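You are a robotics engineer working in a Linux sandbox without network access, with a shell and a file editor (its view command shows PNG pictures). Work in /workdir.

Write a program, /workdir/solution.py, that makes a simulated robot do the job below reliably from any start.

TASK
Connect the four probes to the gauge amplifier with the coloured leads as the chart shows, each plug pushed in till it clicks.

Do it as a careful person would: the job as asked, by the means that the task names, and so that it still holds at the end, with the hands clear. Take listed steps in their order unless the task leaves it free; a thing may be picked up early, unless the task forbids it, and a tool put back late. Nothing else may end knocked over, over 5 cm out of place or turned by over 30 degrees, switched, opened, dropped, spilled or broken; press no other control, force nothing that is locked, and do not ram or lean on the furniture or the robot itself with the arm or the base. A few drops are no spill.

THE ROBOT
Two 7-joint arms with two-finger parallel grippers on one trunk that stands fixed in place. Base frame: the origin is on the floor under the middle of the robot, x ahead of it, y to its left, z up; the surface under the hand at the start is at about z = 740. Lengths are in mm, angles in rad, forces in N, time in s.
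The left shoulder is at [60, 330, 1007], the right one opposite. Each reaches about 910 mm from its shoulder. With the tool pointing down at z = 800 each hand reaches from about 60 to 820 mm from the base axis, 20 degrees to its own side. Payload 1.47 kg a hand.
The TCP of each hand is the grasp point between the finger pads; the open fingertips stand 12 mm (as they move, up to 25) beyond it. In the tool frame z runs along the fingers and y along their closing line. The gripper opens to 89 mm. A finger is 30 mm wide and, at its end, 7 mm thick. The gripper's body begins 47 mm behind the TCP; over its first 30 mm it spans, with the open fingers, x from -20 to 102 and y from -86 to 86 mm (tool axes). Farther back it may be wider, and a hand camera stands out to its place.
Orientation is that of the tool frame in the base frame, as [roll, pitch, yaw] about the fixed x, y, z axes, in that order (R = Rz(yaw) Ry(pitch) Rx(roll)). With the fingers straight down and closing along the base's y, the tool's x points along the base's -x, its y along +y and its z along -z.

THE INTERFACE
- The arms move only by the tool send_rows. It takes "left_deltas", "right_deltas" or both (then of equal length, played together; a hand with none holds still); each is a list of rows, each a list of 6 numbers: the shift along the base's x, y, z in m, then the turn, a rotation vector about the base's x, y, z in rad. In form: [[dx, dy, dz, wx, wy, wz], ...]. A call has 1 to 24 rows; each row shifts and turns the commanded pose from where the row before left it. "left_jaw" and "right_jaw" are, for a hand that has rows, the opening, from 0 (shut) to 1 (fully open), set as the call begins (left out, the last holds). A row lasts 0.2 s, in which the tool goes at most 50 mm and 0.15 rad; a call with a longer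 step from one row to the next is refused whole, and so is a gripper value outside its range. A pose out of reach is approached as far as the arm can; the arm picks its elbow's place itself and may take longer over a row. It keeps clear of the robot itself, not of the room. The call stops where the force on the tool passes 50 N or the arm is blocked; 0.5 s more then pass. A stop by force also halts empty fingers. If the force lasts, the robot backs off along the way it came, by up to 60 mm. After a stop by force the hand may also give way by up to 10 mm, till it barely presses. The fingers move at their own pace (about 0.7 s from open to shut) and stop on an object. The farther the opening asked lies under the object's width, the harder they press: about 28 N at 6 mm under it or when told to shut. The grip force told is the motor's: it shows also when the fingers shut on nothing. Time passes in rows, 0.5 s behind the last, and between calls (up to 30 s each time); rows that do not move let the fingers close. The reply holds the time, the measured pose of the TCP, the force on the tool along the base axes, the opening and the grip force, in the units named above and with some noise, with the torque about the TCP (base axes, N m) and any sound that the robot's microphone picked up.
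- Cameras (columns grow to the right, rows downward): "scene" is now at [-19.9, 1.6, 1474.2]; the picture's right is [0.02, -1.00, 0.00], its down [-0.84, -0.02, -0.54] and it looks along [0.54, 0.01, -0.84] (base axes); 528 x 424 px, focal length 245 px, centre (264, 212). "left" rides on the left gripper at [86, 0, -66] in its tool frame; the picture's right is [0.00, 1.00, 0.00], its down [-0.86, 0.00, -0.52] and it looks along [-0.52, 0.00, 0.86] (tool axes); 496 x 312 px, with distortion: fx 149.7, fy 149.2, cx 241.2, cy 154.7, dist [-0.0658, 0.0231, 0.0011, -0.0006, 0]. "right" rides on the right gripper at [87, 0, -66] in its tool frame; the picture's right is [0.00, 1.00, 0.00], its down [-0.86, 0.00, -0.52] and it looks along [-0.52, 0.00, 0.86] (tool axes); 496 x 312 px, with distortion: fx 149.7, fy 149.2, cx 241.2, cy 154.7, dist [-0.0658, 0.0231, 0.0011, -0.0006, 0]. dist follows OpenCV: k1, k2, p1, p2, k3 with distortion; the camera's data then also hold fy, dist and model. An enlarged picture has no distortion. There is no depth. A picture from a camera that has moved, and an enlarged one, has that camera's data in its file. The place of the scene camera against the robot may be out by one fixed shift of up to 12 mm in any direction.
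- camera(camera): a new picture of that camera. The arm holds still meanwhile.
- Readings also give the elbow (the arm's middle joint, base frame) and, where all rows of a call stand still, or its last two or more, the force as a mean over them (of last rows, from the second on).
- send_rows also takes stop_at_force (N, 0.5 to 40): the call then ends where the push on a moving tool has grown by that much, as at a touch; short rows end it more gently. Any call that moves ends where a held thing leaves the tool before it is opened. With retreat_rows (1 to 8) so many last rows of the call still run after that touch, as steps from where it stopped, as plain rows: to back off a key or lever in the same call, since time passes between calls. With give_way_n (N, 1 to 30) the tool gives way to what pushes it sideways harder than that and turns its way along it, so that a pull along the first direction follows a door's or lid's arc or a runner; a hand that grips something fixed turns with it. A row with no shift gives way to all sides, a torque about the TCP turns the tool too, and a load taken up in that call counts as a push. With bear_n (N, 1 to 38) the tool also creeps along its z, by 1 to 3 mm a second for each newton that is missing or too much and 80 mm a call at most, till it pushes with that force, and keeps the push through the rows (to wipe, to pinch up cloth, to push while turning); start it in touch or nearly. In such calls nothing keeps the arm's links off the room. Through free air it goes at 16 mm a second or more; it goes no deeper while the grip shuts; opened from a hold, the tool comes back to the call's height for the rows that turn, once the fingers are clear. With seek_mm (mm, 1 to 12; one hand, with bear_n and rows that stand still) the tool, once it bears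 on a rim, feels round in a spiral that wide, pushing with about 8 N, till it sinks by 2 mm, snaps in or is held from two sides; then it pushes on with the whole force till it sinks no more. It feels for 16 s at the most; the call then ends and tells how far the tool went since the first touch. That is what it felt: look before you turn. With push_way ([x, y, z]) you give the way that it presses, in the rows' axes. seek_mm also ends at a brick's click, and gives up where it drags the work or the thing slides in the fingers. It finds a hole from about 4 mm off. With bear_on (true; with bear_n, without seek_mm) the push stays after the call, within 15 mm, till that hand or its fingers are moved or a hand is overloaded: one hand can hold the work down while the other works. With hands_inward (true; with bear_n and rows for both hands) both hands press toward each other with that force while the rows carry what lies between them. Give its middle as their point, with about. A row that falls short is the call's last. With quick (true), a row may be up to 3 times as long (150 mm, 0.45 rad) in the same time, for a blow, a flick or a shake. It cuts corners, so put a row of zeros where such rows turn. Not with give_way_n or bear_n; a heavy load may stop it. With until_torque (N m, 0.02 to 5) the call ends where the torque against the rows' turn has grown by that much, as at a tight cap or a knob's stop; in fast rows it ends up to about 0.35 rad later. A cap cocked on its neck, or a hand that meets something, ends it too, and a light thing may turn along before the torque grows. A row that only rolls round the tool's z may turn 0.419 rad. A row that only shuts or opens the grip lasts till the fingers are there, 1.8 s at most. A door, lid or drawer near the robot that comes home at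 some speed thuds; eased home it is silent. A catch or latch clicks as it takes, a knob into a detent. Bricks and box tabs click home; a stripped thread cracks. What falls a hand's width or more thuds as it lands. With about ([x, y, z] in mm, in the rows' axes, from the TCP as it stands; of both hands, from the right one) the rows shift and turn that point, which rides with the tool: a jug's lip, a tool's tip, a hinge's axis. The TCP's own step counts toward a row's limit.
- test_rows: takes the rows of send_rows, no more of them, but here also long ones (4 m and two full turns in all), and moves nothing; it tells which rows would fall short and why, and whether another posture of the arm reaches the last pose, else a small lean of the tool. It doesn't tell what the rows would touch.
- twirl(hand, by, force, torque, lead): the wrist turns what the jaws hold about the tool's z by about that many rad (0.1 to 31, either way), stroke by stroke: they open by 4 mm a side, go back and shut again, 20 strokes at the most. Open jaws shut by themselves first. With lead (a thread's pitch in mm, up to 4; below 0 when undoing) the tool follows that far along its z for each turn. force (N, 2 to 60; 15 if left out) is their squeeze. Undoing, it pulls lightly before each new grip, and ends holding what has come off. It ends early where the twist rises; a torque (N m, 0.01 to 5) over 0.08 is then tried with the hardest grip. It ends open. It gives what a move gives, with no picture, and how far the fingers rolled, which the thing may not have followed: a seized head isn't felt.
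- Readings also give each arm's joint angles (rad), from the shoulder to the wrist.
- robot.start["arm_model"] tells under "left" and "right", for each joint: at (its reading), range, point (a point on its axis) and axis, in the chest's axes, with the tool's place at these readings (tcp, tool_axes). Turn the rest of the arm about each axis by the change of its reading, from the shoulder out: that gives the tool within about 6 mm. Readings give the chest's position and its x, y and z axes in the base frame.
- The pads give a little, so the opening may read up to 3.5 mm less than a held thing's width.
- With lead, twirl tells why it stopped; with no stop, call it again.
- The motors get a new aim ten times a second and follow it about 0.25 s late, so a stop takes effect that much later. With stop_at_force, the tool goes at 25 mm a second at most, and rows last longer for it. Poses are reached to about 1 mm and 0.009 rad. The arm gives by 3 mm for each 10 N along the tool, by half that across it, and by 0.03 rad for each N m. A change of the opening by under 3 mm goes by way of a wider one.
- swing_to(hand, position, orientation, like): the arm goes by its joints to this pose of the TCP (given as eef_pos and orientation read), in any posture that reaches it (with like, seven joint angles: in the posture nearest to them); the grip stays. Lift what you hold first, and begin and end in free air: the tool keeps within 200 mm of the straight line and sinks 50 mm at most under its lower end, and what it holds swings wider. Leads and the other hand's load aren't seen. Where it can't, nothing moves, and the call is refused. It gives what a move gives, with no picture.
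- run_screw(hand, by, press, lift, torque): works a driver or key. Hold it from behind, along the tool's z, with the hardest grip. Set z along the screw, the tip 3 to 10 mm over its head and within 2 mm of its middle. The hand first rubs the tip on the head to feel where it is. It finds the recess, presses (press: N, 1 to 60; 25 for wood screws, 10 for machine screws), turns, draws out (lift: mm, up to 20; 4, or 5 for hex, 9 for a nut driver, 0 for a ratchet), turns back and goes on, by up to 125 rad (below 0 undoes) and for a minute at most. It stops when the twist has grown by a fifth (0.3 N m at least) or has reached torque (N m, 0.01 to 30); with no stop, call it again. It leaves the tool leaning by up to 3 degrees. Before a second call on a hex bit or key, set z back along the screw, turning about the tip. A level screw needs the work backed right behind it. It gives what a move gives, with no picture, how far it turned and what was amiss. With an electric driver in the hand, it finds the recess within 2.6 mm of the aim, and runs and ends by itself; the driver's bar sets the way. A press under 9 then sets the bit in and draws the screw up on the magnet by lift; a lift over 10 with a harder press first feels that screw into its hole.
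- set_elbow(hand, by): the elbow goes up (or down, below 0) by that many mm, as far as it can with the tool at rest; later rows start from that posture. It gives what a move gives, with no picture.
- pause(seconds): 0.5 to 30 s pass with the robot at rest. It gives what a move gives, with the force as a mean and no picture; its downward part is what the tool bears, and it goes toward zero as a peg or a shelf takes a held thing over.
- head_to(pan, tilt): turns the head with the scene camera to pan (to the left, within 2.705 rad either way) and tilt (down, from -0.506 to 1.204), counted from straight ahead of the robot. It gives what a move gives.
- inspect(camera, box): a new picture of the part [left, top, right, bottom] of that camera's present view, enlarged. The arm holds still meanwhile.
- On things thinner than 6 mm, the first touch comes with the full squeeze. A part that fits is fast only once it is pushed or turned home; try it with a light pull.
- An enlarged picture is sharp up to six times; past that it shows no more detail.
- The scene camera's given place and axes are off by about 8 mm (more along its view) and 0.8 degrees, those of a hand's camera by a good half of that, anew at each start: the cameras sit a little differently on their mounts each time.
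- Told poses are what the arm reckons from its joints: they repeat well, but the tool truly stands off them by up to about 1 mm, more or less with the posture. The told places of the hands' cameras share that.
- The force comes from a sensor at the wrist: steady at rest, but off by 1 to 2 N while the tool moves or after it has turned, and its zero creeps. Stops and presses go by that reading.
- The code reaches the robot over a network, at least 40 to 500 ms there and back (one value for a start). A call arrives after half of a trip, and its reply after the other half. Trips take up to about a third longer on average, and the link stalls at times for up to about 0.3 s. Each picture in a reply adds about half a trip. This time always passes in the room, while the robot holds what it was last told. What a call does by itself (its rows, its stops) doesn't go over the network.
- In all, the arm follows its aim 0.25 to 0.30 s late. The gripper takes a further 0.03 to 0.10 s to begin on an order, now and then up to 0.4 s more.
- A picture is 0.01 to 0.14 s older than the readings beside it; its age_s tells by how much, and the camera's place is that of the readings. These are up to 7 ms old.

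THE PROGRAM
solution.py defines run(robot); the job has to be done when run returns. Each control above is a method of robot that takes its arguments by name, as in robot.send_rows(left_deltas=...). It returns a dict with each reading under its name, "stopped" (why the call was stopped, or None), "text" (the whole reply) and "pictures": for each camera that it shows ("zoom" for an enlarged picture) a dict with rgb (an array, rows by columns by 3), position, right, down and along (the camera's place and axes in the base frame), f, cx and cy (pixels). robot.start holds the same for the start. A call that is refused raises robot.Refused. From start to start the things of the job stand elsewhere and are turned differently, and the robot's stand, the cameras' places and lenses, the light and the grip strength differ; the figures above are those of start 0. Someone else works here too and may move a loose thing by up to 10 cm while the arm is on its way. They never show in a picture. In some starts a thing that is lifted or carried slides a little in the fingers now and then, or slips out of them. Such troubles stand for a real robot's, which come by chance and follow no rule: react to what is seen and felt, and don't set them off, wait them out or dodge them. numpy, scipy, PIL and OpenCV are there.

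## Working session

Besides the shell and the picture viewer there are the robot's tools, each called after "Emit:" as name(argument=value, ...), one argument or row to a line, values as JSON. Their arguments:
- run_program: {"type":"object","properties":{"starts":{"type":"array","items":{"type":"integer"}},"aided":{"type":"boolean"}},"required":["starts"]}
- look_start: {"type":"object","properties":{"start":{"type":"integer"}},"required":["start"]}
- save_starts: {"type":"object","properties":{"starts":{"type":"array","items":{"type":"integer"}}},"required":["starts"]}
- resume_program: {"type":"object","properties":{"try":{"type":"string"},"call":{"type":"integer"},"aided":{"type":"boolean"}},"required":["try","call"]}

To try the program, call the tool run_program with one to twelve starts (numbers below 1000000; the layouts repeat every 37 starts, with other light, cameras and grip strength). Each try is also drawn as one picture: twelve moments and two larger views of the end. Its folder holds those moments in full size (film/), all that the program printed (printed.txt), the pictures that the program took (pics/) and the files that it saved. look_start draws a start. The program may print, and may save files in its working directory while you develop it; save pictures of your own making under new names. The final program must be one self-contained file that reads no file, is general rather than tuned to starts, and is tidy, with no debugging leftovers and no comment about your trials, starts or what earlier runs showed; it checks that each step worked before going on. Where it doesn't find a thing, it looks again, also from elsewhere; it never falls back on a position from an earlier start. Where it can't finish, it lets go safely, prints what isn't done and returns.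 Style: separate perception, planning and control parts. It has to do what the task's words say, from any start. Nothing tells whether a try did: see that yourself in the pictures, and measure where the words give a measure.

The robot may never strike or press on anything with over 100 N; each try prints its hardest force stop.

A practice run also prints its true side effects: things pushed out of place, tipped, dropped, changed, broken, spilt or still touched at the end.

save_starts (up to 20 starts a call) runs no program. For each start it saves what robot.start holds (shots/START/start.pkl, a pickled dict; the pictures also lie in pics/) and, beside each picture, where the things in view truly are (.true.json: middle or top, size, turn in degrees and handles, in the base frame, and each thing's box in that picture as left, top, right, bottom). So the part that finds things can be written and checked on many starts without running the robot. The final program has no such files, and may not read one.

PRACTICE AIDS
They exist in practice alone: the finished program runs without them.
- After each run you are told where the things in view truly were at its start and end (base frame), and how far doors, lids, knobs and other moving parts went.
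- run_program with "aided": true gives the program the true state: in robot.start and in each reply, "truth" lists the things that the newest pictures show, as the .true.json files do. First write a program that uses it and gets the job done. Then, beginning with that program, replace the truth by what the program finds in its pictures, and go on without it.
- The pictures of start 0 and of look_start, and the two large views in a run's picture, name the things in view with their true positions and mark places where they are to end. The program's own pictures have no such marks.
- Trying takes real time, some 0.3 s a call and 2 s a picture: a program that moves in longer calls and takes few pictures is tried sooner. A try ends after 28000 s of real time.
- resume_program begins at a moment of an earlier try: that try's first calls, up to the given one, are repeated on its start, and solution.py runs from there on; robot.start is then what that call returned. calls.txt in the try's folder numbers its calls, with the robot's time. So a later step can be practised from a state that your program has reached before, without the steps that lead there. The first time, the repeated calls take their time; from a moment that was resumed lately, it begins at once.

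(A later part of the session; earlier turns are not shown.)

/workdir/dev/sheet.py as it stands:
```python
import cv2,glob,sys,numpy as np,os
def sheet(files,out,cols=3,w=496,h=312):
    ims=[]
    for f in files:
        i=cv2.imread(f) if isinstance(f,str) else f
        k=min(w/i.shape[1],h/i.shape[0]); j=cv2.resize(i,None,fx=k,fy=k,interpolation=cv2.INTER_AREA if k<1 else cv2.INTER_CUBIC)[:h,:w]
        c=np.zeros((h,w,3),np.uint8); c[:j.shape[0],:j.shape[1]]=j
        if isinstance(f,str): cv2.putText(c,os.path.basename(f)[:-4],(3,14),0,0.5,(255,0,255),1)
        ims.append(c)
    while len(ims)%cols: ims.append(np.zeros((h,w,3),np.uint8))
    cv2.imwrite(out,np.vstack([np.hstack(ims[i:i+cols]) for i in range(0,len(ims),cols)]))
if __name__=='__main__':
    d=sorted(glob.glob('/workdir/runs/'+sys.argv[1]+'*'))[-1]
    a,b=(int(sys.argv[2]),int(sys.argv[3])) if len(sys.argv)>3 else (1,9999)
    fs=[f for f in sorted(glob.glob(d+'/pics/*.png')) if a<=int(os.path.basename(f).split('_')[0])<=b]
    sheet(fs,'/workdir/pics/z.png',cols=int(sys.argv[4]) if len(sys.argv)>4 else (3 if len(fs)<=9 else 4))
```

Emit:
run_program(
  starts=[222,223,224,225,226,227,228,229,230,231,232,233],
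)

```text
start 222: the program ran to its end; ended at 323 s after 192 calls; force stops 0; side effects: none; picture: runs/035_start222/film.png
truly, at the start (base frame, mm): red lead middle [415.0, 41.0, 745.0]; red plug middle [392.0, 324.0, 747.0], turned 179.0 degrees; red plug middle [451.0, -241.0, 747.0], turned 1.0 degrees; yellow lead middle [305.0, 79.0, 742.0]; yellow plug middle [310.0, 365.0, 747.0], turned 3.0 degrees; yellow plug middle [301.0, -207.0, 747.0], turned 3.0 degrees; blue lead middle [438.0, 76.0, 742.0]; blue plug middle [444.0, 354.0, 747.0], turned 178.0 degrees; blue plug middle [435.0, -202.0, 747.0], turned 0.0 degrees; green lead middle [363.0, -60.0, 743.0]; green plug middle [325.0, 215.0, 747.0], turned -172.0 degrees; green plug middle [410.0, -333.0, 747.0], turned 11.0 degrees; wiring chart middle [765.0, -63.0, 908.0], turned -89.0 degrees
truly, at the end (base frame, mm): red lead middle [385.0, 28.0, 776.0]; red plug middle [491.0, 218.0, 846.0], turned 87.0 degrees; red plug middle [491.0, -160.0, 792.0], turned 83.0 degrees; yellow lead middle [358.0, 58.0, 777.0]; yellow plug middle [491.0, 166.0, 846.0], turned -89.0 degrees; yellow plug middle [491.0, -68.0, 792.0], turned 95.0 degrees; blue lead middle [387.0, -61.0, 779.0]; blue plug middle [491.0, 114.0, 846.0], turned 86.0 degrees; blue plug middle [491.0, -252.0, 792.0], turned -89.0 degrees; green lead middle [381.0, -33.0, 775.0]; green plug middle [491.0, 62.0, 846.0], turned 67.0 degrees; green plug middle [491.0, -114.0, 792.0], turned -92.0 degrees; rest post middle [435.0, 810.0, 778.0], turned -90.0 degrees; data tag middle [360.0, 810.0, 757.0], turned -90.0 degrees
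All four leads are connected as the chart shows.

start 223: the program ran to its end; ended at 371 s after 205 calls; force stops 0; side effects: none; picture: runs/035_start223/film.png
truly, at the start (base frame, mm): red lead middle [481.0, -24.0, 742.0]; red plug middle [475.0, 262.0, 747.0], turned -179.0 degrees; red plug middle [491.0, -309.0, 747.0], turned 2.0 degrees; yellow lead middle [363.0, 18.0, 742.0]; yellow plug middle [346.0, 304.0, 747.0], turned 7.0 degrees; yellow plug middle [380.0, -267.0, 747.0], turned 7.0 degrees; blue lead middle [551.0, -106.0, 744.0]; blue plug middle [585.0, 165.0, 747.0], turned 163.0 degrees; blue plug middle [559.0, -383.0, 747.0], turned 4.0 degrees; green lead middle [544.0, 64.0, 743.0]; green plug middle [539.0, 340.0, 747.0], turned 0.0 degrees; green plug middle [575.0, -205.0, 747.0], turned -149.0 degrees; wiring chart middle [867.0, -17.0, 908.0], turned -90.0 degrees
truly, at the end (base frame, mm): red lead middle [489.0, 32.0, 774.0]; red plug middle [591.0, 218.0, 846.0], turned -86.0 degrees; red plug middle [591.0, -160.0, 792.0], turned 83.0 degrees; yellow lead middle [457.0, 63.0, 778.0]; yellow plug middle [591.0, 166.0, 846.0], turned -83.0 degrees; yellow plug middle [591.0, -68.0, 792.0], turned -90.0 degrees; blue lead middle [492.0, -68.0, 774.0]; blue plug middle [591.0, 114.0, 846.0], turned 90.0 degrees; blue plug middle [591.0, -252.0, 792.0], turned -80.0 degrees; green lead middle [462.0, -10.0, 776.0]; green plug middle [591.0, 62.0, 846.0], turned -83.0 degrees; green plug middle [591.0, -114.0, 793.0], turned -85.0 degrees
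All four leads are connected as the chart shows.

start 224: the program ran to its end; ended at 375 s after 185 calls; force stops 0; side effects: none; picture: runs/035_start224/film.png
truly, at the start (base frame, mm): red lead middle [381.0, -48.0, 742.0]; red plug middle [394.0, 238.0, 747.0], turned 177.0 degrees; red plug middle [371.0, -333.0, 747.0], turned -2.0 degrees; yellow lead middle [342.0, 118.0, 743.0]; yellow plug middle [395.0, 396.0, 747.0], turned -13.0 degrees; yellow plug middle [270.0, -153.0, 747.0], turned 167.0 degrees; blue lead middle [438.0, -71.0, 743.0]; blue plug middle [453.0, 206.0, 747.0], turned 176.0 degrees; blue plug middle [426.0, -348.0, 747.0], turned -2.0 degrees; green lead middle [308.0, 20.0, 742.0]; green plug middle [318.0, 296.0, 747.0], turned 17.0 degrees; green plug middle [311.0, -257.0, 747.0], turned 1.0 degrees; wiring chart middle [768.0, -4.0, 908.0], turned -91.0 degrees
truly, at the end (base frame, mm): red lead middle [390.0, 32.0, 773.0]; red plug middle [491.0, 218.0, 846.0], turned -89.0 degrees; red plug middle [491.0, -160.0, 792.0], turned 71.0 degrees; yellow lead middle [360.0, 69.0, 776.0]; yellow plug middle [491.0, 166.0, 846.0], turned -79.0 degrees; yellow plug middle [491.0, -68.0, 792.0], turned -155.0 degrees; blue lead middle [394.0, -64.0, 774.0]; blue plug middle [491.0, 114.0, 846.0], turned -88.0 degrees; blue plug middle [491.0, -252.0, 792.0], turned 46.0 degrees; green lead middle [359.0, -21.0, 775.0]; green plug middle [491.0, 62.0, 845.0], turned -85.0 degrees; green plug middle [491.0, -114.0, 792.0], turned 32.0 degrees; rest post middle [435.0, 810.0, 778.0], turned -90.0 degrees; data tag middle [360.0, 810.0, 757.0], turned -90.0 degrees
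All four leads are connected as the chart shows.

start 225: the program ran to its end; ended at 369 s after 196 calls; force stops 0; side effects: none; picture: runs/035_start225/film.png
truly, at the start (base frame, mm): red lead middle [479.0, 43.0, 743.0]; red plug middle [528.0, 325.0, 747.0], turned 161.0 degrees; red plug middle [440.0, -238.0, 747.0], turned 176.0 degrees; yellow lead middle [346.0, 71.0, 742.0]; yellow plug middle [379.0, 355.0, 747.0], turned -3.0 degrees; yellow plug middle [313.0, -213.0, 747.0], turned -3.0 degrees; blue lead middle [464.0, -32.0, 743.0]; blue plug middle [427.0, 240.0, 747.0], turned 8.0 degrees; blue plug middle [461.0, -307.0, 747.0], turned 1.0 degrees; green lead middle [436.0, 92.0, 742.0]; green plug middle [489.0, 365.0, 747.0], turned 164.0 degrees; green plug middle [390.0, -181.0, 747.0], turned -6.0 degrees; wiring chart middle [807.0, -30.0, 908.0], turned -90.0 degrees
truly, at the end (base frame, mm): red lead middle [440.0, 37.0, 772.0]; red plug middle [540.0, 218.0, 845.0], turned 75.0 degrees; red plug middle [541.0, -160.0, 793.0], turned -84.0 degrees; yellow lead middle [407.0, 63.0, 778.0]; yellow plug middle [541.0, 166.0, 846.0], turned -87.0 degrees; yellow plug middle [541.0, -68.0, 792.0], turned -88.0 degrees; blue lead middle [441.0, -62.0, 780.0]; blue plug middle [541.0, 114.0, 846.0], turned 89.0 degrees; blue plug middle [541.0, -252.0, 792.0], turned -82.0 degrees; green lead middle [417.0, 11.0, 777.0]; green plug middle [541.0, 62.0, 846.0], turned 83.0 degrees; green plug middle [541.0, -114.0, 793.0], turned -93.0 degrees; data tag middle [410.0, 810.0, 757.0], turned -90.0 degrees
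All four leads are connected as the chart shows.

start 226: the program ran to its end; ended at 502 s after 287 calls; force stops 0; side effects: none; picture: runs/035_start226/film.png
truly, at the start (base frame, mm): red lead middle [473.0, -108.0, 742.0]; red plug middle [466.0, 178.0, 747.0], turned -179.0 degrees; red plug middle [484.0, -393.0, 747.0], turned 3.0 degrees; yellow lead middle [323.0, -108.0, 742.0]; yellow plug middle [304.0, 177.0, 747.0], turned 8.0 degrees; yellow plug middle [346.0, -392.0, 747.0], turned 13.0 degrees; blue lead middle [414.0, 25.0, 743.0]; blue plug middle [393.0, 293.0, 747.0], turned -177.0 degrees; blue plug middle [404.0, -243.0, 747.0], turned 0.0 degrees; green lead middle [406.0, 9.0, 743.0]; green plug middle [439.0, 282.0, 747.0], turned 178.0 degrees; green plug middle [459.0, -248.0, 747.0], turned 37.0 degrees; wiring chart middle [762.0, -52.0, 908.0], turned -91.0 degrees
truly, at the end (base frame, mm): red lead middle [391.0, 32.0, 774.0]; red plug middle [491.0, 218.0, 846.0], turned -88.0 degrees; red plug middle [491.0, -160.0, 792.0], turned 86.0 degrees; yellow lead middle [368.0, 38.0, 777.0]; yellow plug middle [491.0, 166.0, 846.0], turned -79.0 degrees; yellow plug middle [491.0, -68.0, 792.0], turned -88.0 degrees; blue lead middle [394.0, -54.0, 773.0]; blue plug middle [491.0, 114.0, 846.0], turned -88.0 degrees; blue plug middle [491.0, -252.0, 792.0], turned 80.0 degrees; green lead middle [383.0, -16.0, 777.0]; green plug middle [491.0, 62.0, 846.0], turned 89.0 degrees; green plug middle [491.0, -114.0, 793.0], turned -81.0 degrees; rest post middle [435.0, 810.0, 778.0], turned -90.0 degrees; data tag middle [360.0, 810.0, 757.0], turned -90.0 degrees
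The green lead, right end: something is under the fingers.
The green lead, right end: something is under the fingers.
All four leads are connected as the chart shows.

start 227: the program ran to its end; ended at 367 s after 199 calls; force stops 0; side effects: none; picture: runs/035_start227/film.png
truly, at the start (base frame, mm): red lead middle [495.0, 204.0, 742.0]; red plug middle [564.0, 482.0, 747.0], turned 165.0 degrees; red plug middle [425.0, -72.0, 747.0], turned -14.0 degrees; yellow lead middle [319.0, 192.0, 742.0]; yellow plug middle [319.0, -94.0, 747.0], turned 4.0 degrees; blue lead middle [450.0, 153.0, 744.0]; blue plug middle [436.0, 428.0, 747.0], turned 177.0 degrees; blue plug middle [469.0, -123.0, 747.0], turned 3.0 degrees; green lead middle [418.0, 144.0, 742.0]; green plug middle [492.0, 409.0, 747.0], turned 163.0 degrees; green plug middle [359.0, -126.0, 747.0], turned -13.0 degrees; wiring chart middle [809.0, 90.0, 908.0], turned -90.0 degrees
truly, at the end (base frame, mm): red lead middle [439.0, 142.0, 773.0]; red plug middle [541.0, 318.0, 846.0], turned 93.0 degrees; red plug middle [541.0, -60.0, 792.0], turned -90.0 degrees; yellow lead middle [407.0, 154.0, 777.0]; yellow plug middle [541.0, 32.0, 792.0], turned -92.0 degrees; blue lead middle [443.0, 41.0, 777.0]; blue plug middle [541.0, 214.0, 846.0], turned -121.0 degrees; blue plug middle [541.0, -152.0, 793.0], turned -88.0 degrees; green lead middle [416.0, 106.0, 775.0]; green plug middle [541.0, 162.0, 846.0], turned 99.0 degrees; green plug middle [541.0, -14.0, 793.0], turned -89.0 degrees
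All four leads are connected as the chart shows.

start 228: the program ran to its end; ended at 387 s after 196 calls; force stops 0; side effects: none; picture: runs/035_start228/film.png
truly, at the start (base frame, mm): red lead middle [374.0, 11.0, 742.0]; red plug middle [372.0, 297.0, 747.0], turned 180.0 degrees; red plug middle [380.0, -274.0, 747.0], turned 2.0 degrees; yellow lead middle [289.0, 118.0, 742.0]; yellow plug middle [299.0, 403.0, 747.0], turned 1.0 degrees; yellow plug middle [279.0, -168.0, 747.0], turned 2.0 degrees; blue lead middle [431.0, -42.0, 743.0]; blue plug middle [427.0, 236.0, 747.0], turned -180.0 degrees; blue plug middle [439.0, -319.0, 747.0], turned 2.0 degrees; green lead middle [323.0, -71.0, 742.0]; green plug middle [342.0, 207.0, 747.0], turned 164.0 degrees; green plug middle [306.0, -347.0, 747.0], turned -1.0 degrees; wiring chart middle [759.0, -10.0, 908.0], turned -90.0 degrees
truly, at the end (base frame, mm): red lead middle [386.0, 31.0, 779.0]; red plug middle [491.0, 218.0, 846.0], turned -88.0 degrees; red plug middle [491.0, -160.0, 792.0], turned 97.0 degrees; yellow lead middle [357.0, 55.0, 777.0]; yellow plug middle [491.0, 166.0, 846.0], turned -87.0 degrees; yellow plug middle [491.0, -68.0, 792.0], turned 94.0 degrees; blue lead middle [395.0, -63.0, 774.0]; blue plug middle [491.0, 114.0, 846.0], turned 88.0 degrees; blue plug middle [491.0, -252.0, 793.0], turned -82.0 degrees; green lead middle [366.0, 11.0, 778.0]; green plug middle [491.0, 62.0, 846.0], turned -156.0 degrees; green plug middle [491.0, -114.0, 793.0], turned -90.0 degrees; rest post middle [435.0, 810.0, 778.0], turned -90.0 degrees; data tag middle [360.0, 810.0, 757.0], turned -90.0 degrees
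All four leads are connected as the chart shows.

start 229: the program ran to its end; ended at 364 s after 184 calls; force stops 0; side effects: none; picture: runs/035_start229/film.png
truly, at the start (base frame, mm): red lead middle [423.0, 101.0, 742.0]; red plug middle [404.0, 387.0, 747.0], turned -177.0 degrees; red plug middle [445.0, -183.0, 747.0], turned 5.0 degrees; yellow lead middle [342.0, 113.0, 743.0]; yellow plug middle [335.0, 398.0, 747.0], turned 4.0 degrees; yellow plug middle [357.0, -171.0, 747.0], turned -164.0 degrees; blue lead middle [503.0, -57.0, 743.0]; blue plug middle [505.0, 221.0, 747.0], turned 179.0 degrees; blue plug middle [506.0, -334.0, 747.0], turned 1.0 degrees; green lead middle [367.0, 15.0, 742.0]; green plug middle [379.0, 294.0, 747.0], turned 180.0 degrees; green plug middle [343.0, -261.0, 747.0], turned 1.0 degrees; wiring chart middle [810.0, 93.0, 908.0], turned -90.0 degrees
truly, at the end (base frame, mm): red lead middle [440.0, 83.0, 774.0]; red plug middle [541.0, 268.0, 846.0], turned 99.0 degrees; red plug middle [541.0, -110.0, 792.0], turned 86.0 degrees; yellow lead middle [412.0, 122.0, 780.0]; yellow plug middle [541.0, 216.0, 846.0], turned 126.0 degrees; yellow plug middle [541.0, -18.0, 792.0], turned 88.0 degrees; blue lead middle [444.0, -16.0, 774.0]; blue plug middle [541.0, 164.0, 846.0], turned -92.0 degrees; blue plug middle [541.0, -202.0, 793.0], turned -39.0 degrees; green lead middle [425.0, 59.0, 777.0]; green plug middle [541.0, 112.0, 846.0], turned 80.0 degrees; green plug middle [541.0, -64.0, 793.0], turned -75.0 degrees
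All four leads are connected as the chart shows.

start 230: the program ran to its end; ended at 395 s after 219 calls; force stops 0; side effects: none; picture: runs/035_start230/film.png
truly, at the start (base frame, mm): red lead middle [474.0, -162.0, 742.0]; red plug middle [467.0, 124.0, 747.0], turned 178.0 degrees; red plug middle [486.0, -447.0, 747.0], turned 3.0 degrees; yellow lead middle [257.0, -156.0, 742.0]; yellow plug middle [294.0, 128.0, 747.0], turned -4.0 degrees; yellow plug middle [221.0, -439.0, 747.0], turned -3.0 degrees; blue lead middle [444.0, 36.0, 742.0]; blue plug middle [456.0, 313.0, 747.0], turned 176.0 degrees; blue plug middle [435.0, -242.0, 747.0], turned -1.0 degrees; green lead middle [400.0, -61.0, 743.0]; green plug middle [479.0, 202.0, 747.0], turned -28.0 degrees; green plug middle [349.0, -331.0, 747.0], turned -1.0 degrees; wiring chart middle [759.0, -60.0, 908.0], turned -90.0 degrees
truly, at the end (base frame, mm): red lead middle [389.0, -17.0, 773.0]; red plug middle [491.0, 168.0, 846.0], turned 88.0 degrees; red plug middle [491.0, -210.0, 792.0], turned -92.0 degrees; yellow lead middle [359.0, 4.0, 777.0]; yellow plug middle [491.0, 116.0, 846.0], turned -86.0 degrees; yellow plug middle [491.0, -118.0, 792.0], turned -91.0 degrees; blue lead middle [387.0, -112.0, 781.0]; blue plug middle [491.0, 64.0, 846.0], turned 83.0 degrees; blue plug middle [491.0, -302.0, 793.0], turned -88.0 degrees; green lead middle [363.0, -57.0, 775.0]; green plug middle [491.0, 12.0, 846.0], turned 88.0 degrees; green plug middle [491.0, -164.0, 792.0], turned -89.0 degrees; rest post middle [435.0, 760.0, 778.0], turned -90.0 degrees; data tag middle [360.0, 760.0, 757.0], turned -90.0 degrees; clamp sleeve middle [510.0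, 760.0, 801.0], turned -90.0 degrees
All four leads are connected as the chart shows.

start 231: the program ran to its end; ended at 323 s after 169 calls; force stops 0; side effects: none; picture: runs/035_start231/film.png
truly, at the start (base frame, mm): red lead middle [439.0, 64.0, 742.0]; red plug middle [470.0, 349.0, 747.0], turned 173.0 degrees; red plug middle [412.0, -219.0, 747.0], turned -5.0 degrees; yellow lead middle [293.0, -35.0, 742.0]; yellow plug middle [300.0, 251.0, 747.0], turned 2.0 degrees; yellow plug middle [287.0, -321.0, 747.0], turned 3.0 degrees; blue lead middle [486.0, 7.0, 743.0]; blue plug middle [514.0, 283.0, 747.0], turned 174.0 degrees; blue plug middle [463.0, -270.0, 747.0], turned -4.0 degrees; green lead middle [385.0, -106.0, 742.0]; green plug middle [409.0, 171.0, 747.0], turned 164.0 degrees; green plug middle [362.0, -382.0, 747.0], turned -2.0 degrees; wiring chart middle [809.0, -60.0, 908.0], turned -90.0 degrees
truly, at the end (base frame, mm): red lead middle [438.0, -15.0, 774.0]; red plug middle [541.0, 168.0, 846.0], turned 88.0 degrees; red plug middle [541.0, -210.0, 793.0], turned -87.0 degrees; yellow lead middle [407.0, 13.0, 779.0]; yellow plug middle [541.0, 116.0, 846.0], turned 82.0 degrees; yellow plug middle [541.0, -118.0, 792.0], turned -85.0 degrees; blue lead middle [444.0, -105.0, 773.0]; blue plug middle [541.0, 64.0, 846.0], turned 87.0 degrees; blue plug middle [541.0, -302.0, 793.0], turned -90.0 degrees; green lead middle [412.0, -65.0, 777.0]; green plug middle [541.0, 12.0, 846.0], turned 123.0 degrees; green plug middle [541.0, -164.0, 793.0], turned -83.0 degrees; data tag middle [410.0, 760.0, 757.0], turned -90.0 degrees; rest post middle [485.0, 760.0, 778.0], turned -90.0 degrees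; clamp sleeve middle [560.0, 760.0, 801.0], turned -90.0 degrees
All four leads are connected as the chart shows.

start 232: the program ran to its end; ended at 454 s after 226 calls; force stops 0; side effects: none; picture: runs/035_start232/film.png
truly, at the start (base frame, mm): red lead middle [577.0, 56.0, 742.0]; red plug middle [605.0, 341.0, 747.0], turned 176.0 degrees; red plug middle [565.0, -229.0, 747.0], turned -3.0 degrees; yellow lead middle [356.0, 27.0, 742.0]; yellow plug middle [371.0, 312.0, 747.0], turned 1.0 degrees; yellow plug middle [342.0, -259.0, 747.0], turned 1.0 degrees; blue lead middle [510.0, -162.0, 743.0]; blue plug middle [541.0, 115.0, 747.0], turned 174.0 degrees; blue plug middle [481.0, -437.0, 747.0], turned -5.0 degrees; green lead middle [505.0, -58.0, 742.0]; green plug middle [504.0, 221.0, 747.0], turned 175.0 degrees; green plug middle [509.0, -335.0, 747.0], turned 0.0 degrees; wiring chart middle [866.0, -72.0, 908.0], turned -91.0 degrees
truly, at the end (base frame, mm): red lead middle [490.0, -9.0, 772.0]; red plug middle [591.0, 168.0, 846.0], turned 106.0 degrees; red plug middle [591.0, -210.0, 792.0], turned -90.0 degrees; yellow lead middle [458.0, 15.0, 778.0]; yellow plug middle [591.0, 116.0, 846.0], turned -102.0 degrees; yellow plug middle [591.0, -118.0, 792.0], turned -90.0 degrees; blue lead middle [492.0, -106.0, 774.0]; blue plug middle [591.0, 64.0, 846.0], turned -111.0 degrees; blue plug middle [591.0, -302.0, 792.0], turned -91.0 degrees; green lead middle [461.0, -70.0, 774.0]; green plug middle [591.0, 12.0, 846.0], turned 77.0 degrees; green plug middle [591.0, -164.0, 792.0], turned -89.0 degrees; data tag middle [460.0, 760.0, 757.0], turned -90.0 degrees; rest post middle [535.0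, 760.0, 778.0], turned -90.0 degrees
All four leads are connected as the chart shows.

start 233: the program ran to its end; ended at 397 s after 218 calls; force stops 0; side effects: none; picture: runs/035_start233/film.png
truly, at the start (base frame, mm): red lead middle [402.0, 101.0, 743.0]; red plug middle [412.0, 386.0, 747.0], turned 174.0 degrees; red plug middle [394.0, -183.0, 747.0], turned -1.0 degrees; yellow lead middle [248.0, -28.0, 742.0]; yellow plug middle [259.0, 258.0, 747.0], turned 1.0 degrees; yellow plug middle [237.0, -313.0, 747.0], turned 2.0 degrees; blue lead middle [442.0, -82.0, 743.0]; blue plug middle [435.0, 196.0, 747.0], turned -179.0 degrees; blue plug middle [454.0, -359.0, 747.0], turned 3.0 degrees; green lead middle [379.0, 46.0, 742.0]; green plug middle [419.0, 319.0, 747.0], turned 180.0 degrees; green plug middle [340.0, -228.0, 747.0], turned -7.0 degrees; wiring chart middle [759.0, -32.0, 908.0], turned -90.0 degrees
truly, at the end (base frame, mm): red lead middle [383.0, 35.0, 782.0]; red plug middle [491.0, 218.0, 846.0], turned 85.0 degrees; red plug middle [491.0, -160.0, 792.0], turned -83.0 degrees; yellow lead middle [357.0, 59.0, 777.0]; yellow plug middle [491.0, 166.0, 846.0], turned -84.0 degrees; yellow plug middle [491.0, -68.0, 792.0], turned -98.0 degrees; blue lead middle [393.0, -64.0, 774.0]; blue plug middle [491.0, 114.0, 846.0], turned 87.0 degrees; blue plug middle [491.0, -252.0, 792.0], turned -97.0 degrees; green lead middle [366.0, -12.0, 774.0]; green plug middle [491.0, 62.0, 846.0], turned 177.0 degrees; green plug middle [491.0, -114.0, 792.0], turned -90.0 degrees; rest post middle [435.0, 810.0, 778.0], turned -90.0 degrees; data tag middle [360.0, 810.0, 757.0], turned -90.0 degrees
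All four leads are connected as the chart shows.
```

```bash
cd /workdir && cp solution.py dev/final_035.py && ls runs/035_start227/pics | grep png | tail -4; ls runs/035_start227/film | tail -4; python3 - <<'E'
import glob,cv2,sys
sys.path.insert(0,'dev')
from sheet import sheet
f=sorted(glob.glob('runs/035_start227/pics/*.png'))[-2:]
sheet([cv2.imread(x) for x in f],'pics/z.png',2,700,450)
E
```

```text
225_zoom.png
232_zoom.png
234_zoom.png
235_zoom.png
08_199s.png
09_258s.png
10_306s.png
11_367s.png
```

View /workdir/pics/z.png

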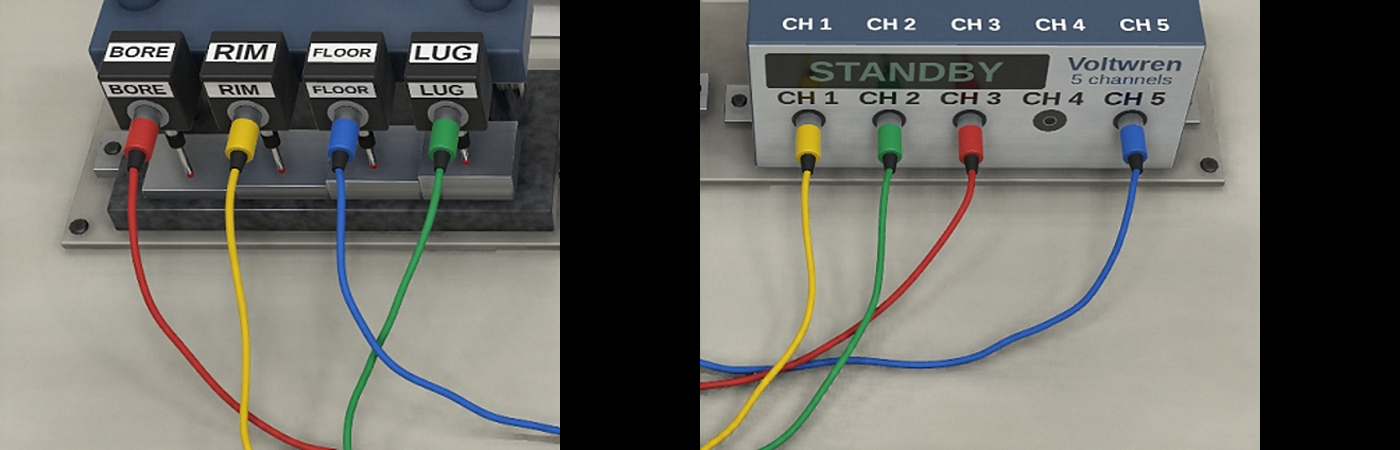

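View /workdir/runs/035_start227/film.png

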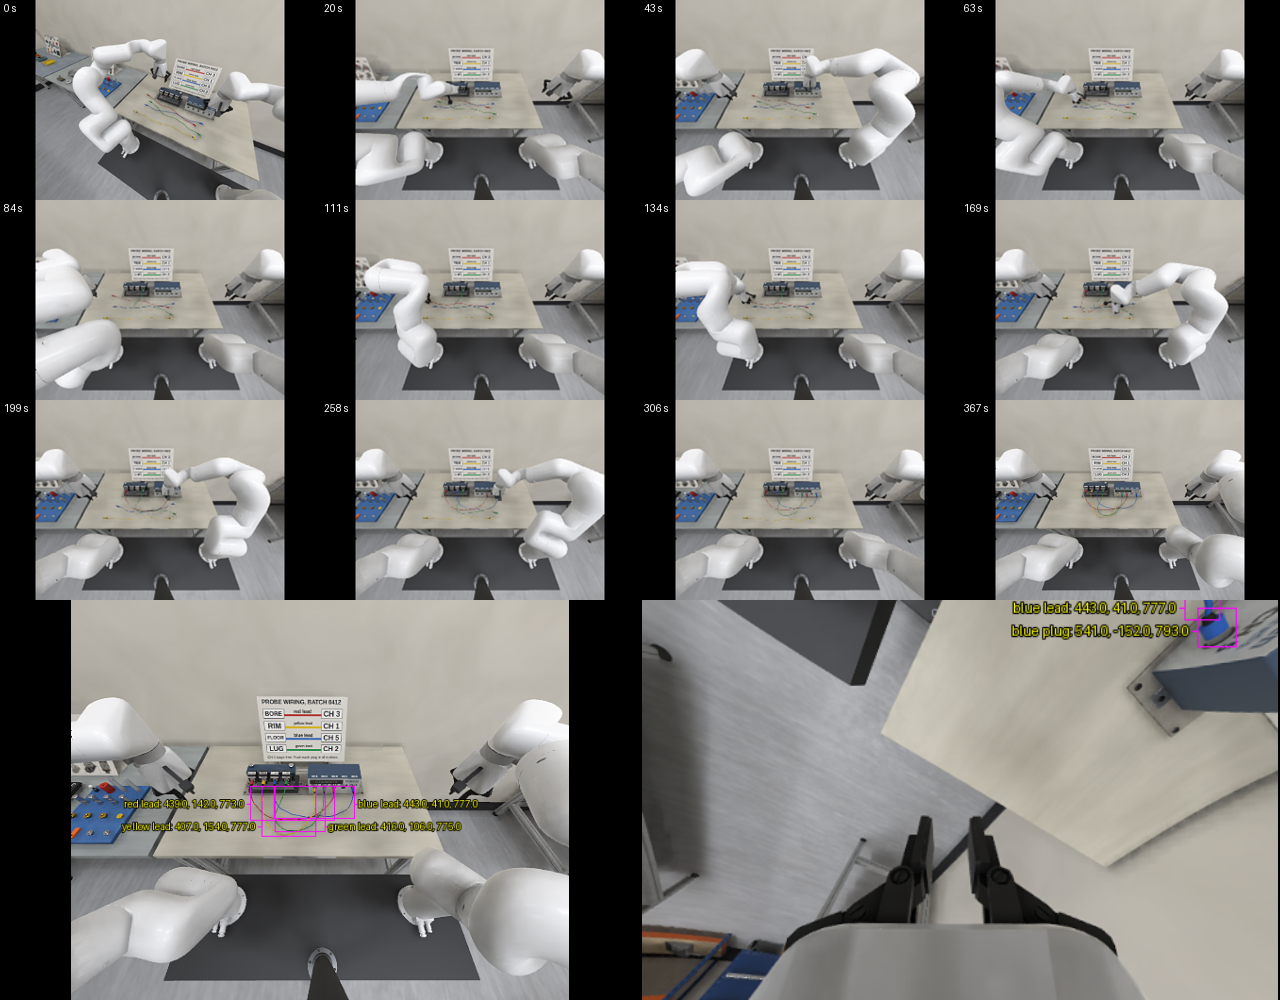

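Emit:
run_program(
  starts=[234,241,243,248,249,250,251,252,253,254,255,256],
)

```text
start 234: the program ran to its end; ended at 478 s after 266 calls; force stops 0; side effects: none; picture: runs/036_start234/film.png
truly, at the start (base frame, mm): red lead middle [383.0, 27.0, 742.0]; red plug middle [390.0, 313.0, 747.0], turned 178.0 degrees; red plug middle [380.0, -258.0, 747.0], turned 0.0 degrees; yellow lead middle [348.0, -93.0, 744.0]; yellow plug middle [481.0, 111.0, 749.0], turned 64.0 degrees; yellow plug middle [339.0, -369.0, 747.0], turned 0.0 degrees; blue lead middle [445.0, 18.0, 742.0]; blue plug middle [425.0, 295.0, 747.0], turned -177.0 degrees; blue plug middle [470.0, -259.0, 747.0], turned 6.0 degrees; green lead middle [321.0, 33.0, 742.0]; green plug middle [318.0, 308.0, 747.0], turned -170.0 degrees; green plug middle [300.0, -241.0, 747.0], turned 6.0 degrees; wiring chart middle [765.0, 9.0, 908.0], turned -92.0 degrees
truly, at the end (base frame, mm): red lead middle [385.0, 28.0, 780.0]; red plug middle [491.0, 218.0, 846.0], turned -87.0 degrees; red plug middle [491.0, -160.0, 792.0], turned -81.0 degrees; yellow lead middle [359.0, 66.0, 776.0]; yellow plug middle [491.0, 166.0, 846.0], turned -89.0 degrees; yellow plug middle [491.0, -68.0, 792.0], turned -92.0 degrees; blue lead middle [393.0, -60.0, 774.0]; blue plug middle [491.0, 114.0, 846.0], turned 92.0 degrees; blue plug middle [490.0, -252.0, 793.0], turned -88.0 degrees; green lead middle [359.0, -19.0, 777.0]; green plug middle [491.0, 62.0, 846.0], turned -95.0 degrees; green plug middle [491.0, -114.0, 792.0], turned 35.0 degrees; rest post middle [435.0, 810.0, 778.0], turned -90.0 degrees
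The yellow lead, left end: the fingers closed to 3 mm, not 14 mm.
All four leads are connected as the chart shows.

start 241: the program ran to its end; ended at 315 s after 181 calls; force stops 0; side effects: none; picture: runs/036_start241/film.png
truly, at the start (base frame, mm): red lead middle [391.0, -97.0, 745.0]; red plug middle [412.0, 183.0, 747.0], turned -28.0 degrees; red plug middle [408.0, -382.0, 747.0], turned 179.0 degrees; yellow lead middle [319.0, -53.0, 742.0]; yellow plug middle [294.0, 231.0, 747.0], turned 9.0 degrees; yellow plug middle [343.0, -338.0, 747.0], turned 9.0 degrees; blue lead middle [483.0, 50.0, 743.0]; blue plug middle [504.0, 327.0, 747.0], turned 175.0 degrees; blue plug middle [467.0, -228.0, 747.0], turned -3.0 degrees; green lead middle [411.0, 12.0, 742.0]; green plug middle [445.0, 282.0, 747.0], turned 166.0 degrees; green plug middle [388.0, -260.0, 747.0], turned -7.0 degrees; wiring chart middle [809.0, -10.0, 908.0], turned -90.0 degrees
truly, at the end (base frame, mm): red lead middle [435.0, 28.0, 782.0]; red plug middle [541.0, 218.0, 846.0], turned 98.0 degrees; red plug middle [541.0, -160.0, 792.0], turned 86.0 degrees; yellow lead middle [407.0, 63.0, 779.0]; yellow plug middle [541.0, 166.0, 846.0], turned -78.0 degrees; yellow plug middle [541.0, -68.0, 793.0], turned -81.0 degrees; blue lead middle [443.0, -65.0, 773.0]; blue plug middle [541.0, 114.0, 846.0], turned -87.0 degrees; blue plug middle [541.0, -252.0, 792.0], turned 92.0 degrees; green lead middle [415.0, -5.0, 773.0]; green plug middle [540.0, 62.0, 846.0], turned 99.0 degrees; green plug middle [541.0, -114.0, 791.0], turned -94.0 degrees; data tag middle [410.0, 810.0, 757.0], turned -90.0 degrees
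All four leads are connected as the chart shows.

start 243: the program ran to its end; ended at 339 s after 195 calls; force stops 0; side effects: none; picture: runs/036_start243/film.png
truly, at the start (base frame, mm): red lead middle [471.0, 111.0, 742.0]; red plug middle [469.0, 397.0, 747.0], turned 175.0 degrees; red plug middle [476.0, -175.0, 747.0], turned 0.0 degrees; yellow lead middle [508.0, -145.0, 744.0]; yellow plug middle [522.0, 128.0, 747.0], turned 162.0 degrees; yellow plug middle [551.0, -423.0, 747.0], turned 8.0 degrees; blue lead middle [508.0, -38.0, 743.0]; blue plug middle [507.0, 232.0, 747.0], turned 172.0 degrees; blue plug middle [502.0, -306.0, 747.0], turned 10.0 degrees; green lead middle [445.0, 7.0, 742.0]; green plug middle [454.0, 285.0, 747.0], turned 165.0 degrees; green plug middle [438.0, -270.0, 747.0], turned 2.0 degrees; wiring chart middle [860.0, 15.0, 908.0], turned -91.0 degrees
truly, at the end (base frame, mm): red lead middle [485.0, 36.0, 778.0]; red plug middle [591.0, 218.0, 846.0], turned 84.0 degrees; red plug middle [591.0, -160.0, 792.0], turned -89.0 degrees; yellow lead middle [488.0, -4.0, 778.0]; yellow plug middle [591.0, 166.0, 846.0], turned 92.0 degrees; yellow plug middle [591.0, -68.0, 792.0], turned -90.0 degrees; blue lead middle [496.0, -52.0, 772.0]; blue plug middle [591.0, 114.0, 846.0], turned 90.0 degrees; blue plug middle [591.0, -252.0, 792.0], turned -91.0 degrees; green lead middle [459.0, -18.0, 778.0]; green plug middle [591.0, 62.0, 846.0], turned -101.0 degrees; green plug middle [591.0, -114.0, 792.0], turned 91.0 degrees
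All four leads are connected as the chart shows.

start 248: the program ran to its end; ended at 452 s after 237 calls; force stops 0; side effects: none; picture: runs/036_start248/film.png
truly, at the start (base frame, mm): red lead middle [366.0, 33.0, 743.0]; red plug middle [430.0, 304.0, 747.0], turned -40.0 degrees; red plug middle [353.0, -252.0, 747.0], turned 32.0 degrees; yellow lead middle [282.0, 20.0, 742.0]; yellow plug middle [282.0, 305.0, 747.0], turned 4.0 degrees; yellow plug middle [281.0, -266.0, 747.0], turned 4.0 degrees; blue lead middle [443.0, 75.0, 743.0]; blue plug middle [455.0, 348.0, 747.0], turned 179.0 degrees; blue plug middle [404.0, -196.0, 747.0], turned -5.0 degrees; green lead middle [400.0, 212.0, 742.0]; green plug middle [338.0, 482.0, 747.0], turned -170.0 degrees; green plug middle [464.0, -57.0, 747.0], turned 11.0 degrees; wiring chart middle [764.0, 104.0, 908.0], turned -88.0 degrees
truly, at the end (base frame, mm): red lead middle [388.0, 132.0, 775.0]; red plug middle [491.0, 318.0, 846.0], turned -89.0 degrees; red plug middle [491.0, -60.0, 792.0], turned -57.0 degrees; yellow lead middle [358.0, 164.0, 776.0]; yellow plug middle [491.0, 266.0, 846.0], turned 86.0 degrees; yellow plug middle [491.0, 32.0, 791.0], turned -107.0 degrees; blue lead middle [393.0, 42.0, 773.0]; blue plug middle [491.0, 214.0, 846.0], turned -85.0 degrees; blue plug middle [491.0, -152.0, 792.0], turned -90.0 degrees; green lead middle [370.0, 92.0, 775.0]; green plug middle [491.0, 162.0, 847.0], turned -93.0 degrees; green plug middle [491.0, -14.0, 792.0], turned 94.0 degrees
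All four leads are connected as the chart shows.

start 249: the program ran to its end; ended at 341 s after 169 calls; force stops 0; side effects: none; picture: runs/036_start249/film.png
truly, at the start (base frame, mm): red lead middle [437.0, -100.0, 742.0]; red plug middle [403.0, 184.0, 747.0], turned -174.0 degrees; red plug middle [474.0, -383.0, 747.0], turned 8.0 degrees; yellow lead middle [376.0, 79.0, 743.0]; yellow plug middle [426.0, 360.0, 747.0], turned -10.0 degrees; yellow plug middle [328.0, -200.0, 747.0], turned 177.0 degrees; blue lead middle [466.0, -28.0, 743.0]; blue plug middle [455.0, 250.0, 747.0], turned -178.0 degrees; blue plug middle [481.0, -305.0, 747.0], turned 4.0 degrees; green lead middle [360.0, 14.0, 743.0]; green plug middle [342.0, 284.0, 747.0], turned 179.0 degrees; green plug middle [371.0, -253.0, 747.0], turned -20.0 degrees
truly, at the end (base frame, mm): red lead middle [441.0, 29.0, 774.0]; red plug middle [541.0, 218.0, 846.0], turned -91.0 degrees; red plug middle [541.0, -160.0, 793.0], turned 60.0 degrees; yellow lead middle [408.0, 66.0, 778.0]; yellow plug middle [541.0, 166.0, 846.0], turned 73.0 degrees; yellow plug middle [541.0, -68.0, 792.0], turned -87.0 degrees; blue lead middle [444.0, -65.0, 774.0]; blue plug middle [541.0, 114.0, 846.0], turned -91.0 degrees; blue plug middle [541.0, -252.0, 792.0], turned 81.0 degrees; green lead middle [411.0, -10.0, 777.0]; green plug middle [541.0, 62.0, 846.0], turned -81.0 degrees; green plug middle [541.0, -114.0, 792.0], turned 87.0 degrees; data tag middle [410.0, 810.0, 757.0], turned -90.0 degrees
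All four leads are connected as the chart shows.

start 250: the program ran to its end; ended at 366 s after 199 calls; force stops 0; side effects: none; picture: runs/036_start250/film.png
truly, at the start (base frame, mm): red lead middle [430.0, -177.0, 743.0]; red plug middle [372.0, 99.0, 747.0], turned -173.0 degrees; red plug middle [479.0, -455.0, 747.0], turned 1.0 degrees; yellow lead middle [264.0, 0.0, 742.0]; yellow plug middle [286.0, 285.0, 747.0], turned -1.0 degrees; yellow plug middle [243.0, -285.0, 747.0], turned 0.0 degrees; blue lead middle [392.0, -63.0, 745.0]; blue plug middle [400.0, 213.0, 747.0], turned -2.0 degrees; blue plug middle [402.0, -339.0, 747.0], turned -175.0 degrees; green lead middle [420.0, -129.0, 742.0]; green plug middle [445.0, 144.0, 747.0], turned 16.0 degrees; green plug middle [441.0, -403.0, 747.0], turned 10.0 degrees; wiring chart middle [763.0, -222.0, 908.0], turned -92.0 degrees
truly, at the end (base frame, mm): red lead middle [398.0, -89.0, 775.0]; red plug middle [491.0, 118.0, 846.0], turned -90.0 degrees; red plug middle [491.0, -260.0, 792.0], turned 91.0 degrees; yellow lead middle [358.0, -36.0, 777.0]; yellow plug middle [491.0, 66.0, 846.0], turned -88.0 degrees; yellow plug middle [491.0, -168.0, 792.0], turned -90.0 degrees; blue lead middle [395.0, -155.0, 771.0]; blue plug middle [491.0, 14.0, 846.0], turned -88.0 degrees; blue plug middle [491.0, -352.0, 792.0], turned 98.0 degrees; green lead middle [388.0, -83.0, 782.0]; green plug middle [491.0, -38.0, 846.0], turned -100.0 degrees; green plug middle [491.0, -214.0, 792.0], turned -86.0 degrees; rest post middle [435.0, 710.0, 778.0], turned -90.0 degrees; data tag middle [360.0, 710.0, 757.0], turned -90.0 degrees; clamp sleeve middle [510.0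, 710.0, 801.0], turned -90.0 degrees; rest post middle [435.0, 780.0, 778.0], turned -90.0 degrees
The red lead, left end: the fingers closed to 0 mm, not 14 mm.
All four leads are connected as the chart shows.

start 251: the program ran to its end; ended at 430 s after 254 calls; force stops 0; side effects: none; picture: runs/036_start251/film.png
truly, at the start (base frame, mm): red lead middle [438.0, 15.0, 744.0]; red plug middle [403.0, 297.0, 747.0], turned -170.0 degrees; red plug middle [468.0, -263.0, 747.0], turned 15.0 degrees; yellow lead middle [285.0, -48.0, 742.0]; yellow plug middle [297.0, 237.0, 747.0], turned 1.0 degrees; yellow plug middle [272.0, -334.0, 747.0], turned 1.0 degrees; blue lead middle [429.0, -127.0, 743.0]; blue plug middle [467.0, 139.0, 747.0], turned 171.0 degrees; blue plug middle [404.0, -399.0, 747.0], turned -3.0 degrees; green lead middle [364.0, -45.0, 743.0]; green plug middle [424.0, 225.0, 747.0], turned 177.0 degrees; green plug middle [312.0, -316.0, 747.0], turned -9.0 degrees; wiring chart middle [762.0, -58.0, 908.0], turned -89.0 degrees
truly, at the end (base frame, mm): red lead middle [390.0, -15.0, 775.0]; red plug middle [491.0, 168.0, 846.0], turned 88.0 degrees; red plug middle [491.0, -210.0, 792.0], turned -87.0 degrees; yellow lead middle [358.0, 13.0, 778.0]; yellow plug middle [491.0, 116.0, 846.0], turned 49.0 degrees; yellow plug middle [491.0, -118.0, 792.0], turned -90.0 degrees; blue lead middle [390.0, -111.0, 778.0]; blue plug middle [491.0, 64.0, 846.0], turned -49.0 degrees; blue plug middle [491.0, -302.0, 792.0], turned -87.0 degrees; green lead middle [363.0, -62.0, 773.0]; green plug middle [491.0, 12.0, 846.0], turned -88.0 degrees; green plug middle [491.0, -164.0, 792.0], turned -89.0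 degrees; rest post middle [435.0, 760.0, 778.0], turned -90.0 degrees; data tag middle [360.0, 760.0, 757.0], turned -90.0 degrees; clamp sleeve middle [510.0, 760.0, 801.0], turned -90.0 degrees
All four leads are connected as the chart shows.

start 252: the program ran to its end; ended at 385 s after 210 calls; force stops 0; side effects: none; picture: runs/036_start252/film.png
truly, at the start (base frame, mm): red lead middle [435.0, 81.0, 744.0]; red plug middle [417.0, 365.0, 747.0], turned 5.0 degrees; red plug middle [443.0, -201.0, 747.0], turned -179.0 degrees; yellow lead middle [250.0, -12.0, 742.0]; yellow plug middle [244.0, 273.0, 747.0], turned 5.0 degrees; yellow plug middle [257.0, -298.0, 747.0], turned 5.0 degrees; blue lead middle [439.0, 15.0, 744.0]; blue plug middle [439.0, 289.0, 747.0], turned -169.0 degrees; blue plug middle [428.0, -256.0, 747.0], turned 10.0 degrees; green lead middle [360.0, 47.0, 742.0]; green plug middle [374.0, 325.0, 747.0], turned 162.0 degrees; green plug middle [348.0, -230.0, 747.0], turned 1.0 degrees; wiring chart middle [761.0, 6.0, 908.0], turned -89.0 degrees
truly, at the end (base frame, mm): red lead middle [391.0, 32.0, 773.0]; red plug middle [491.0, 218.0, 846.0], turned -89.0 degrees; red plug middle [491.0, -160.0, 792.0], turned 89.0 degrees; yellow lead middle [358.0, 64.0, 778.0]; yellow plug middle [491.0, 166.0, 846.0], turned -88.0 degrees; yellow plug middle [491.0, -68.0, 792.0], turned -91.0 degrees; blue lead middle [389.0, -61.0, 779.0]; blue plug middle [491.0, 114.0, 846.0], turned -136.0 degrees; blue plug middle [491.0, -251.0, 792.0], turned 89.0 degrees; green lead middle [363.0, 0.0, 775.0]; green plug middle [491.0, 62.0, 846.0], turned 80.0 degrees; green plug middle [491.0,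 -114.0, 792.0], turned -91.0 degrees; rest post middle [435.0, 810.0, 778.0], turned -90.0 degrees; data tag middle [360.0, 810.0, 757.0], turned -90.0 degrees
All four leads are connected as the chart shows.

start 253: the program ran to its end; ended at 335 s after 199 calls; force stops 0; side effects: none; picture: runs/036_start253/film.png
truly, at the start (base frame, mm): red lead middle [341.0, -69.0, 743.0]; red plug middle [346.0, 216.0, 747.0], turned -175.0 degrees; red plug middle [322.0, -352.0, 747.0], turned 2.0 degrees; yellow lead middle [325.0, -85.0, 742.0]; yellow plug middle [301.0, 198.0, 747.0], turned 11.0 degrees; yellow plug middle [364.0, -368.0, 747.0], turned 7.0 degrees; blue lead middle [387.0, 16.0, 743.0]; blue plug middle [383.0, 295.0, 747.0], turned 8.0 degrees; blue plug middle [408.0, -261.0, 747.0], turned 9.0 degrees; green lead middle [402.0, 68.0, 742.0]; green plug middle [344.0, 338.0, 747.0], turned 15.0 degrees; green plug middle [462.0, -201.0, 747.0], turned 14.0 degrees; wiring chart middle [759.0, -10.0, 908.0], turned -90.0 degrees
truly, at the end (base frame, mm): red lead middle [394.0, 12.0, 778.0]; red plug middle [491.0, 218.0, 846.0], turned -90.0 degrees; red plug middle [491.0, -160.0, 792.0], turned 93.0 degrees; yellow lead middle [362.0, 41.0, 780.0]; yellow plug middle [491.0, 166.0, 846.0], turned 90.0 degrees; yellow plug middle [491.0, -68.0, 792.0], turned 92.0 degrees; blue lead middle [388.0, -54.0, 780.0]; blue plug middle [491.0, 114.0, 846.0], turned -88.0 degrees; blue plug middle [491.0, -252.0, 792.0], turned 87.0 degrees; green lead middle [370.0, -8.0, 776.0]; green plug middle [490.0, 62.0, 846.0], turned -92.0 degrees; green plug middle [491.0, -114.0, 792.0], turned -59.0 degrees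; rest post middle [435.0, 810.0, 778.0], turned -90.0 degrees
All four leads are connected as the chart shows.

start 254: the program ran to its end; ended at 277 s after 169 calls; force stops 0; side effects: none; picture: runs/036_start254/film.png
truly, at the start (base frame, mm): red lead middle [494.0, -78.0, 742.0]; red plug middle [479.0, 208.0, 747.0], turned -177.0 degrees; red plug middle [514.0, -362.0, 747.0], turned 4.0 degrees; yellow lead middle [390.0, 61.0, 742.0]; yellow plug middle [432.0, 342.0, 747.0], turned 3.0 degrees; yellow plug middle [351.0, -221.0, 747.0], turned -5.0 degrees; blue lead middle [521.0, 16.0, 743.0]; blue plug middle [520.0, 293.0, 747.0], turned 180.0 degrees; blue plug middle [525.0, -262.0, 747.0], turned 0.0 degrees; green lead middle [422.0, 9.0, 743.0]; green plug middle [390.0, 285.0, 747.0], turned 2.0 degrees; green plug middle [456.0, -266.0, 747.0], turned 56.0 degrees
truly, at the end (base frame, mm): red lead middle [490.0, 30.0, 775.0]; red plug middle [590.0, 218.0, 847.0], turned -97.0 degrees; red plug middle [591.0, -160.0, 792.0], turned 91.0 degrees; yellow lead middle [457.0, 63.0, 778.0]; yellow plug middle [591.0, 166.0, 846.0], turned -73.0 degrees; yellow plug middle [591.0, -68.0, 792.0], turned -91.0 degrees; blue lead middle [493.0, -63.0, 774.0]; blue plug middle [591.0, 114.0, 846.0], turned -94.0 degrees; blue plug middle [591.0, -252.0, 792.0], turned 91.0 degrees; green lead middle [462.0, -8.0, 776.0]; green plug middle [591.0, 62.0, 846.0], turned -89.0 degrees; green plug middle [591.0, -114.0, 792.0], turned -88.0 degrees
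All four leads are connected as the chart shows.

start 255: the program ran to its end; ended at 394 s after 213 calls; force stops 0; side effects: none; picture: runs/036_start255/film.png
truly, at the start (base frame, mm): red lead middle [351.0, 169.0, 742.0]; red plug middle [347.0, 456.0, 747.0], turned -180.0 degrees; red plug middle [359.0, -116.0, 747.0], turned 2.0 degrees; yellow lead middle [265.0, 110.0, 742.0]; yellow plug middle [275.0, 396.0, 747.0], turned 2.0 degrees; yellow plug middle [254.0, -175.0, 747.0], turned 2.0 degrees; blue lead middle [414.0, 52.0, 743.0]; blue plug middle [462.0, 326.0, 747.0], turned 170.0 degrees; blue plug middle [371.0, -222.0, 747.0], turned -9.0 degrees; green lead middle [312.0, 42.0, 742.0]; green plug middle [332.0, 320.0, 747.0], turned 153.0 degrees; green plug middle [294.0, -234.0, 747.0], turned 0.0 degrees; wiring chart middle [761.0, 63.0, 908.0], turned -92.0 degrees
truly, at the end (base frame, mm): red lead middle [391.0, 129.0, 774.0]; red plug middle [491.0, 318.0, 846.0], turned -91.0 degrees; red plug middle [490.0, -60.0, 792.0], turned 82.0 degrees; yellow lead middle [357.0, 164.0, 778.0]; yellow plug middle [491.0, 266.0, 846.0], turned 78.0 degrees; yellow plug middle [491.0, 32.0, 792.0], turned -89.0 degrees; blue lead middle [394.0, 36.0, 774.0]; blue plug middle [491.0, 214.0, 846.0], turned 58.0 degrees; blue plug middle [491.0, -152.0, 792.0], turned -85.0 degrees; green lead middle [362.0, 94.0, 777.0]; green plug middle [491.0, 162.0, 846.0], turned 91.0 degrees; green plug middle [491.0, -14.0, 793.0], turned -85.0 degrees
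All four leads are connected as the chart shows.

start 256: the program ran to its end; ended at 308 s after 182 calls; force stops 0; side effects: none; picture: runs/036_start256/film.png
truly, at the start (base frame, mm): red lead middle [557.0, 113.0, 742.0]; red plug middle [544.0, 400.0, 747.0], turned -177.0 degrees; red plug middle [571.0, -172.0, 747.0], turned 4.0 degrees; yellow lead middle [364.0, -35.0, 742.0]; yellow plug middle [332.0, 249.0, 747.0], turned 10.0 degrees; yellow plug middle [395.0, -319.0, 747.0], turned 10.0 degrees; blue lead middle [510.0, -70.0, 743.0]; blue plug middle [479.0, 204.0, 747.0], turned -159.0 degrees; blue plug middle [500.0, -346.0, 747.0], turned -3.0 degrees; green lead middle [431.0, -64.0, 742.0]; green plug middle [413.0, 214.0, 747.0], turned 168.0 degrees; green plug middle [451.0, -340.0, 747.0], turned 7.0 degrees; wiring chart middle [859.0, -10.0, 908.0], turned -90.0 degrees
truly, at the end (base frame, mm): red lead middle [490.0, 35.0, 773.0]; red plug middle [591.0, 218.0, 846.0], turned -89.0 degrees; red plug middle [591.0, -160.0, 792.0], turned 91.0 degrees; yellow lead middle [457.0, 63.0, 778.0]; yellow plug middle [591.0, 166.0, 846.0], turned 77.0 degrees; yellow plug middle [591.0, -68.0, 792.0], turned -90.0 degrees; blue lead middle [492.0, -63.0, 775.0]; blue plug middle [591.0, 114.0, 846.0], turned 94.0 degrees; blue plug middle [591.0, -252.0, 792.0], turned -85.0 degrees; green lead middle [461.0, -11.0, 776.0]; green plug middle [591.0, 62.0, 846.0], turned -92.0 degrees; green plug middle [591.0, -114.0, 792.0], turned 88.0 degrees
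All four leads are connected as the chart shows.
```

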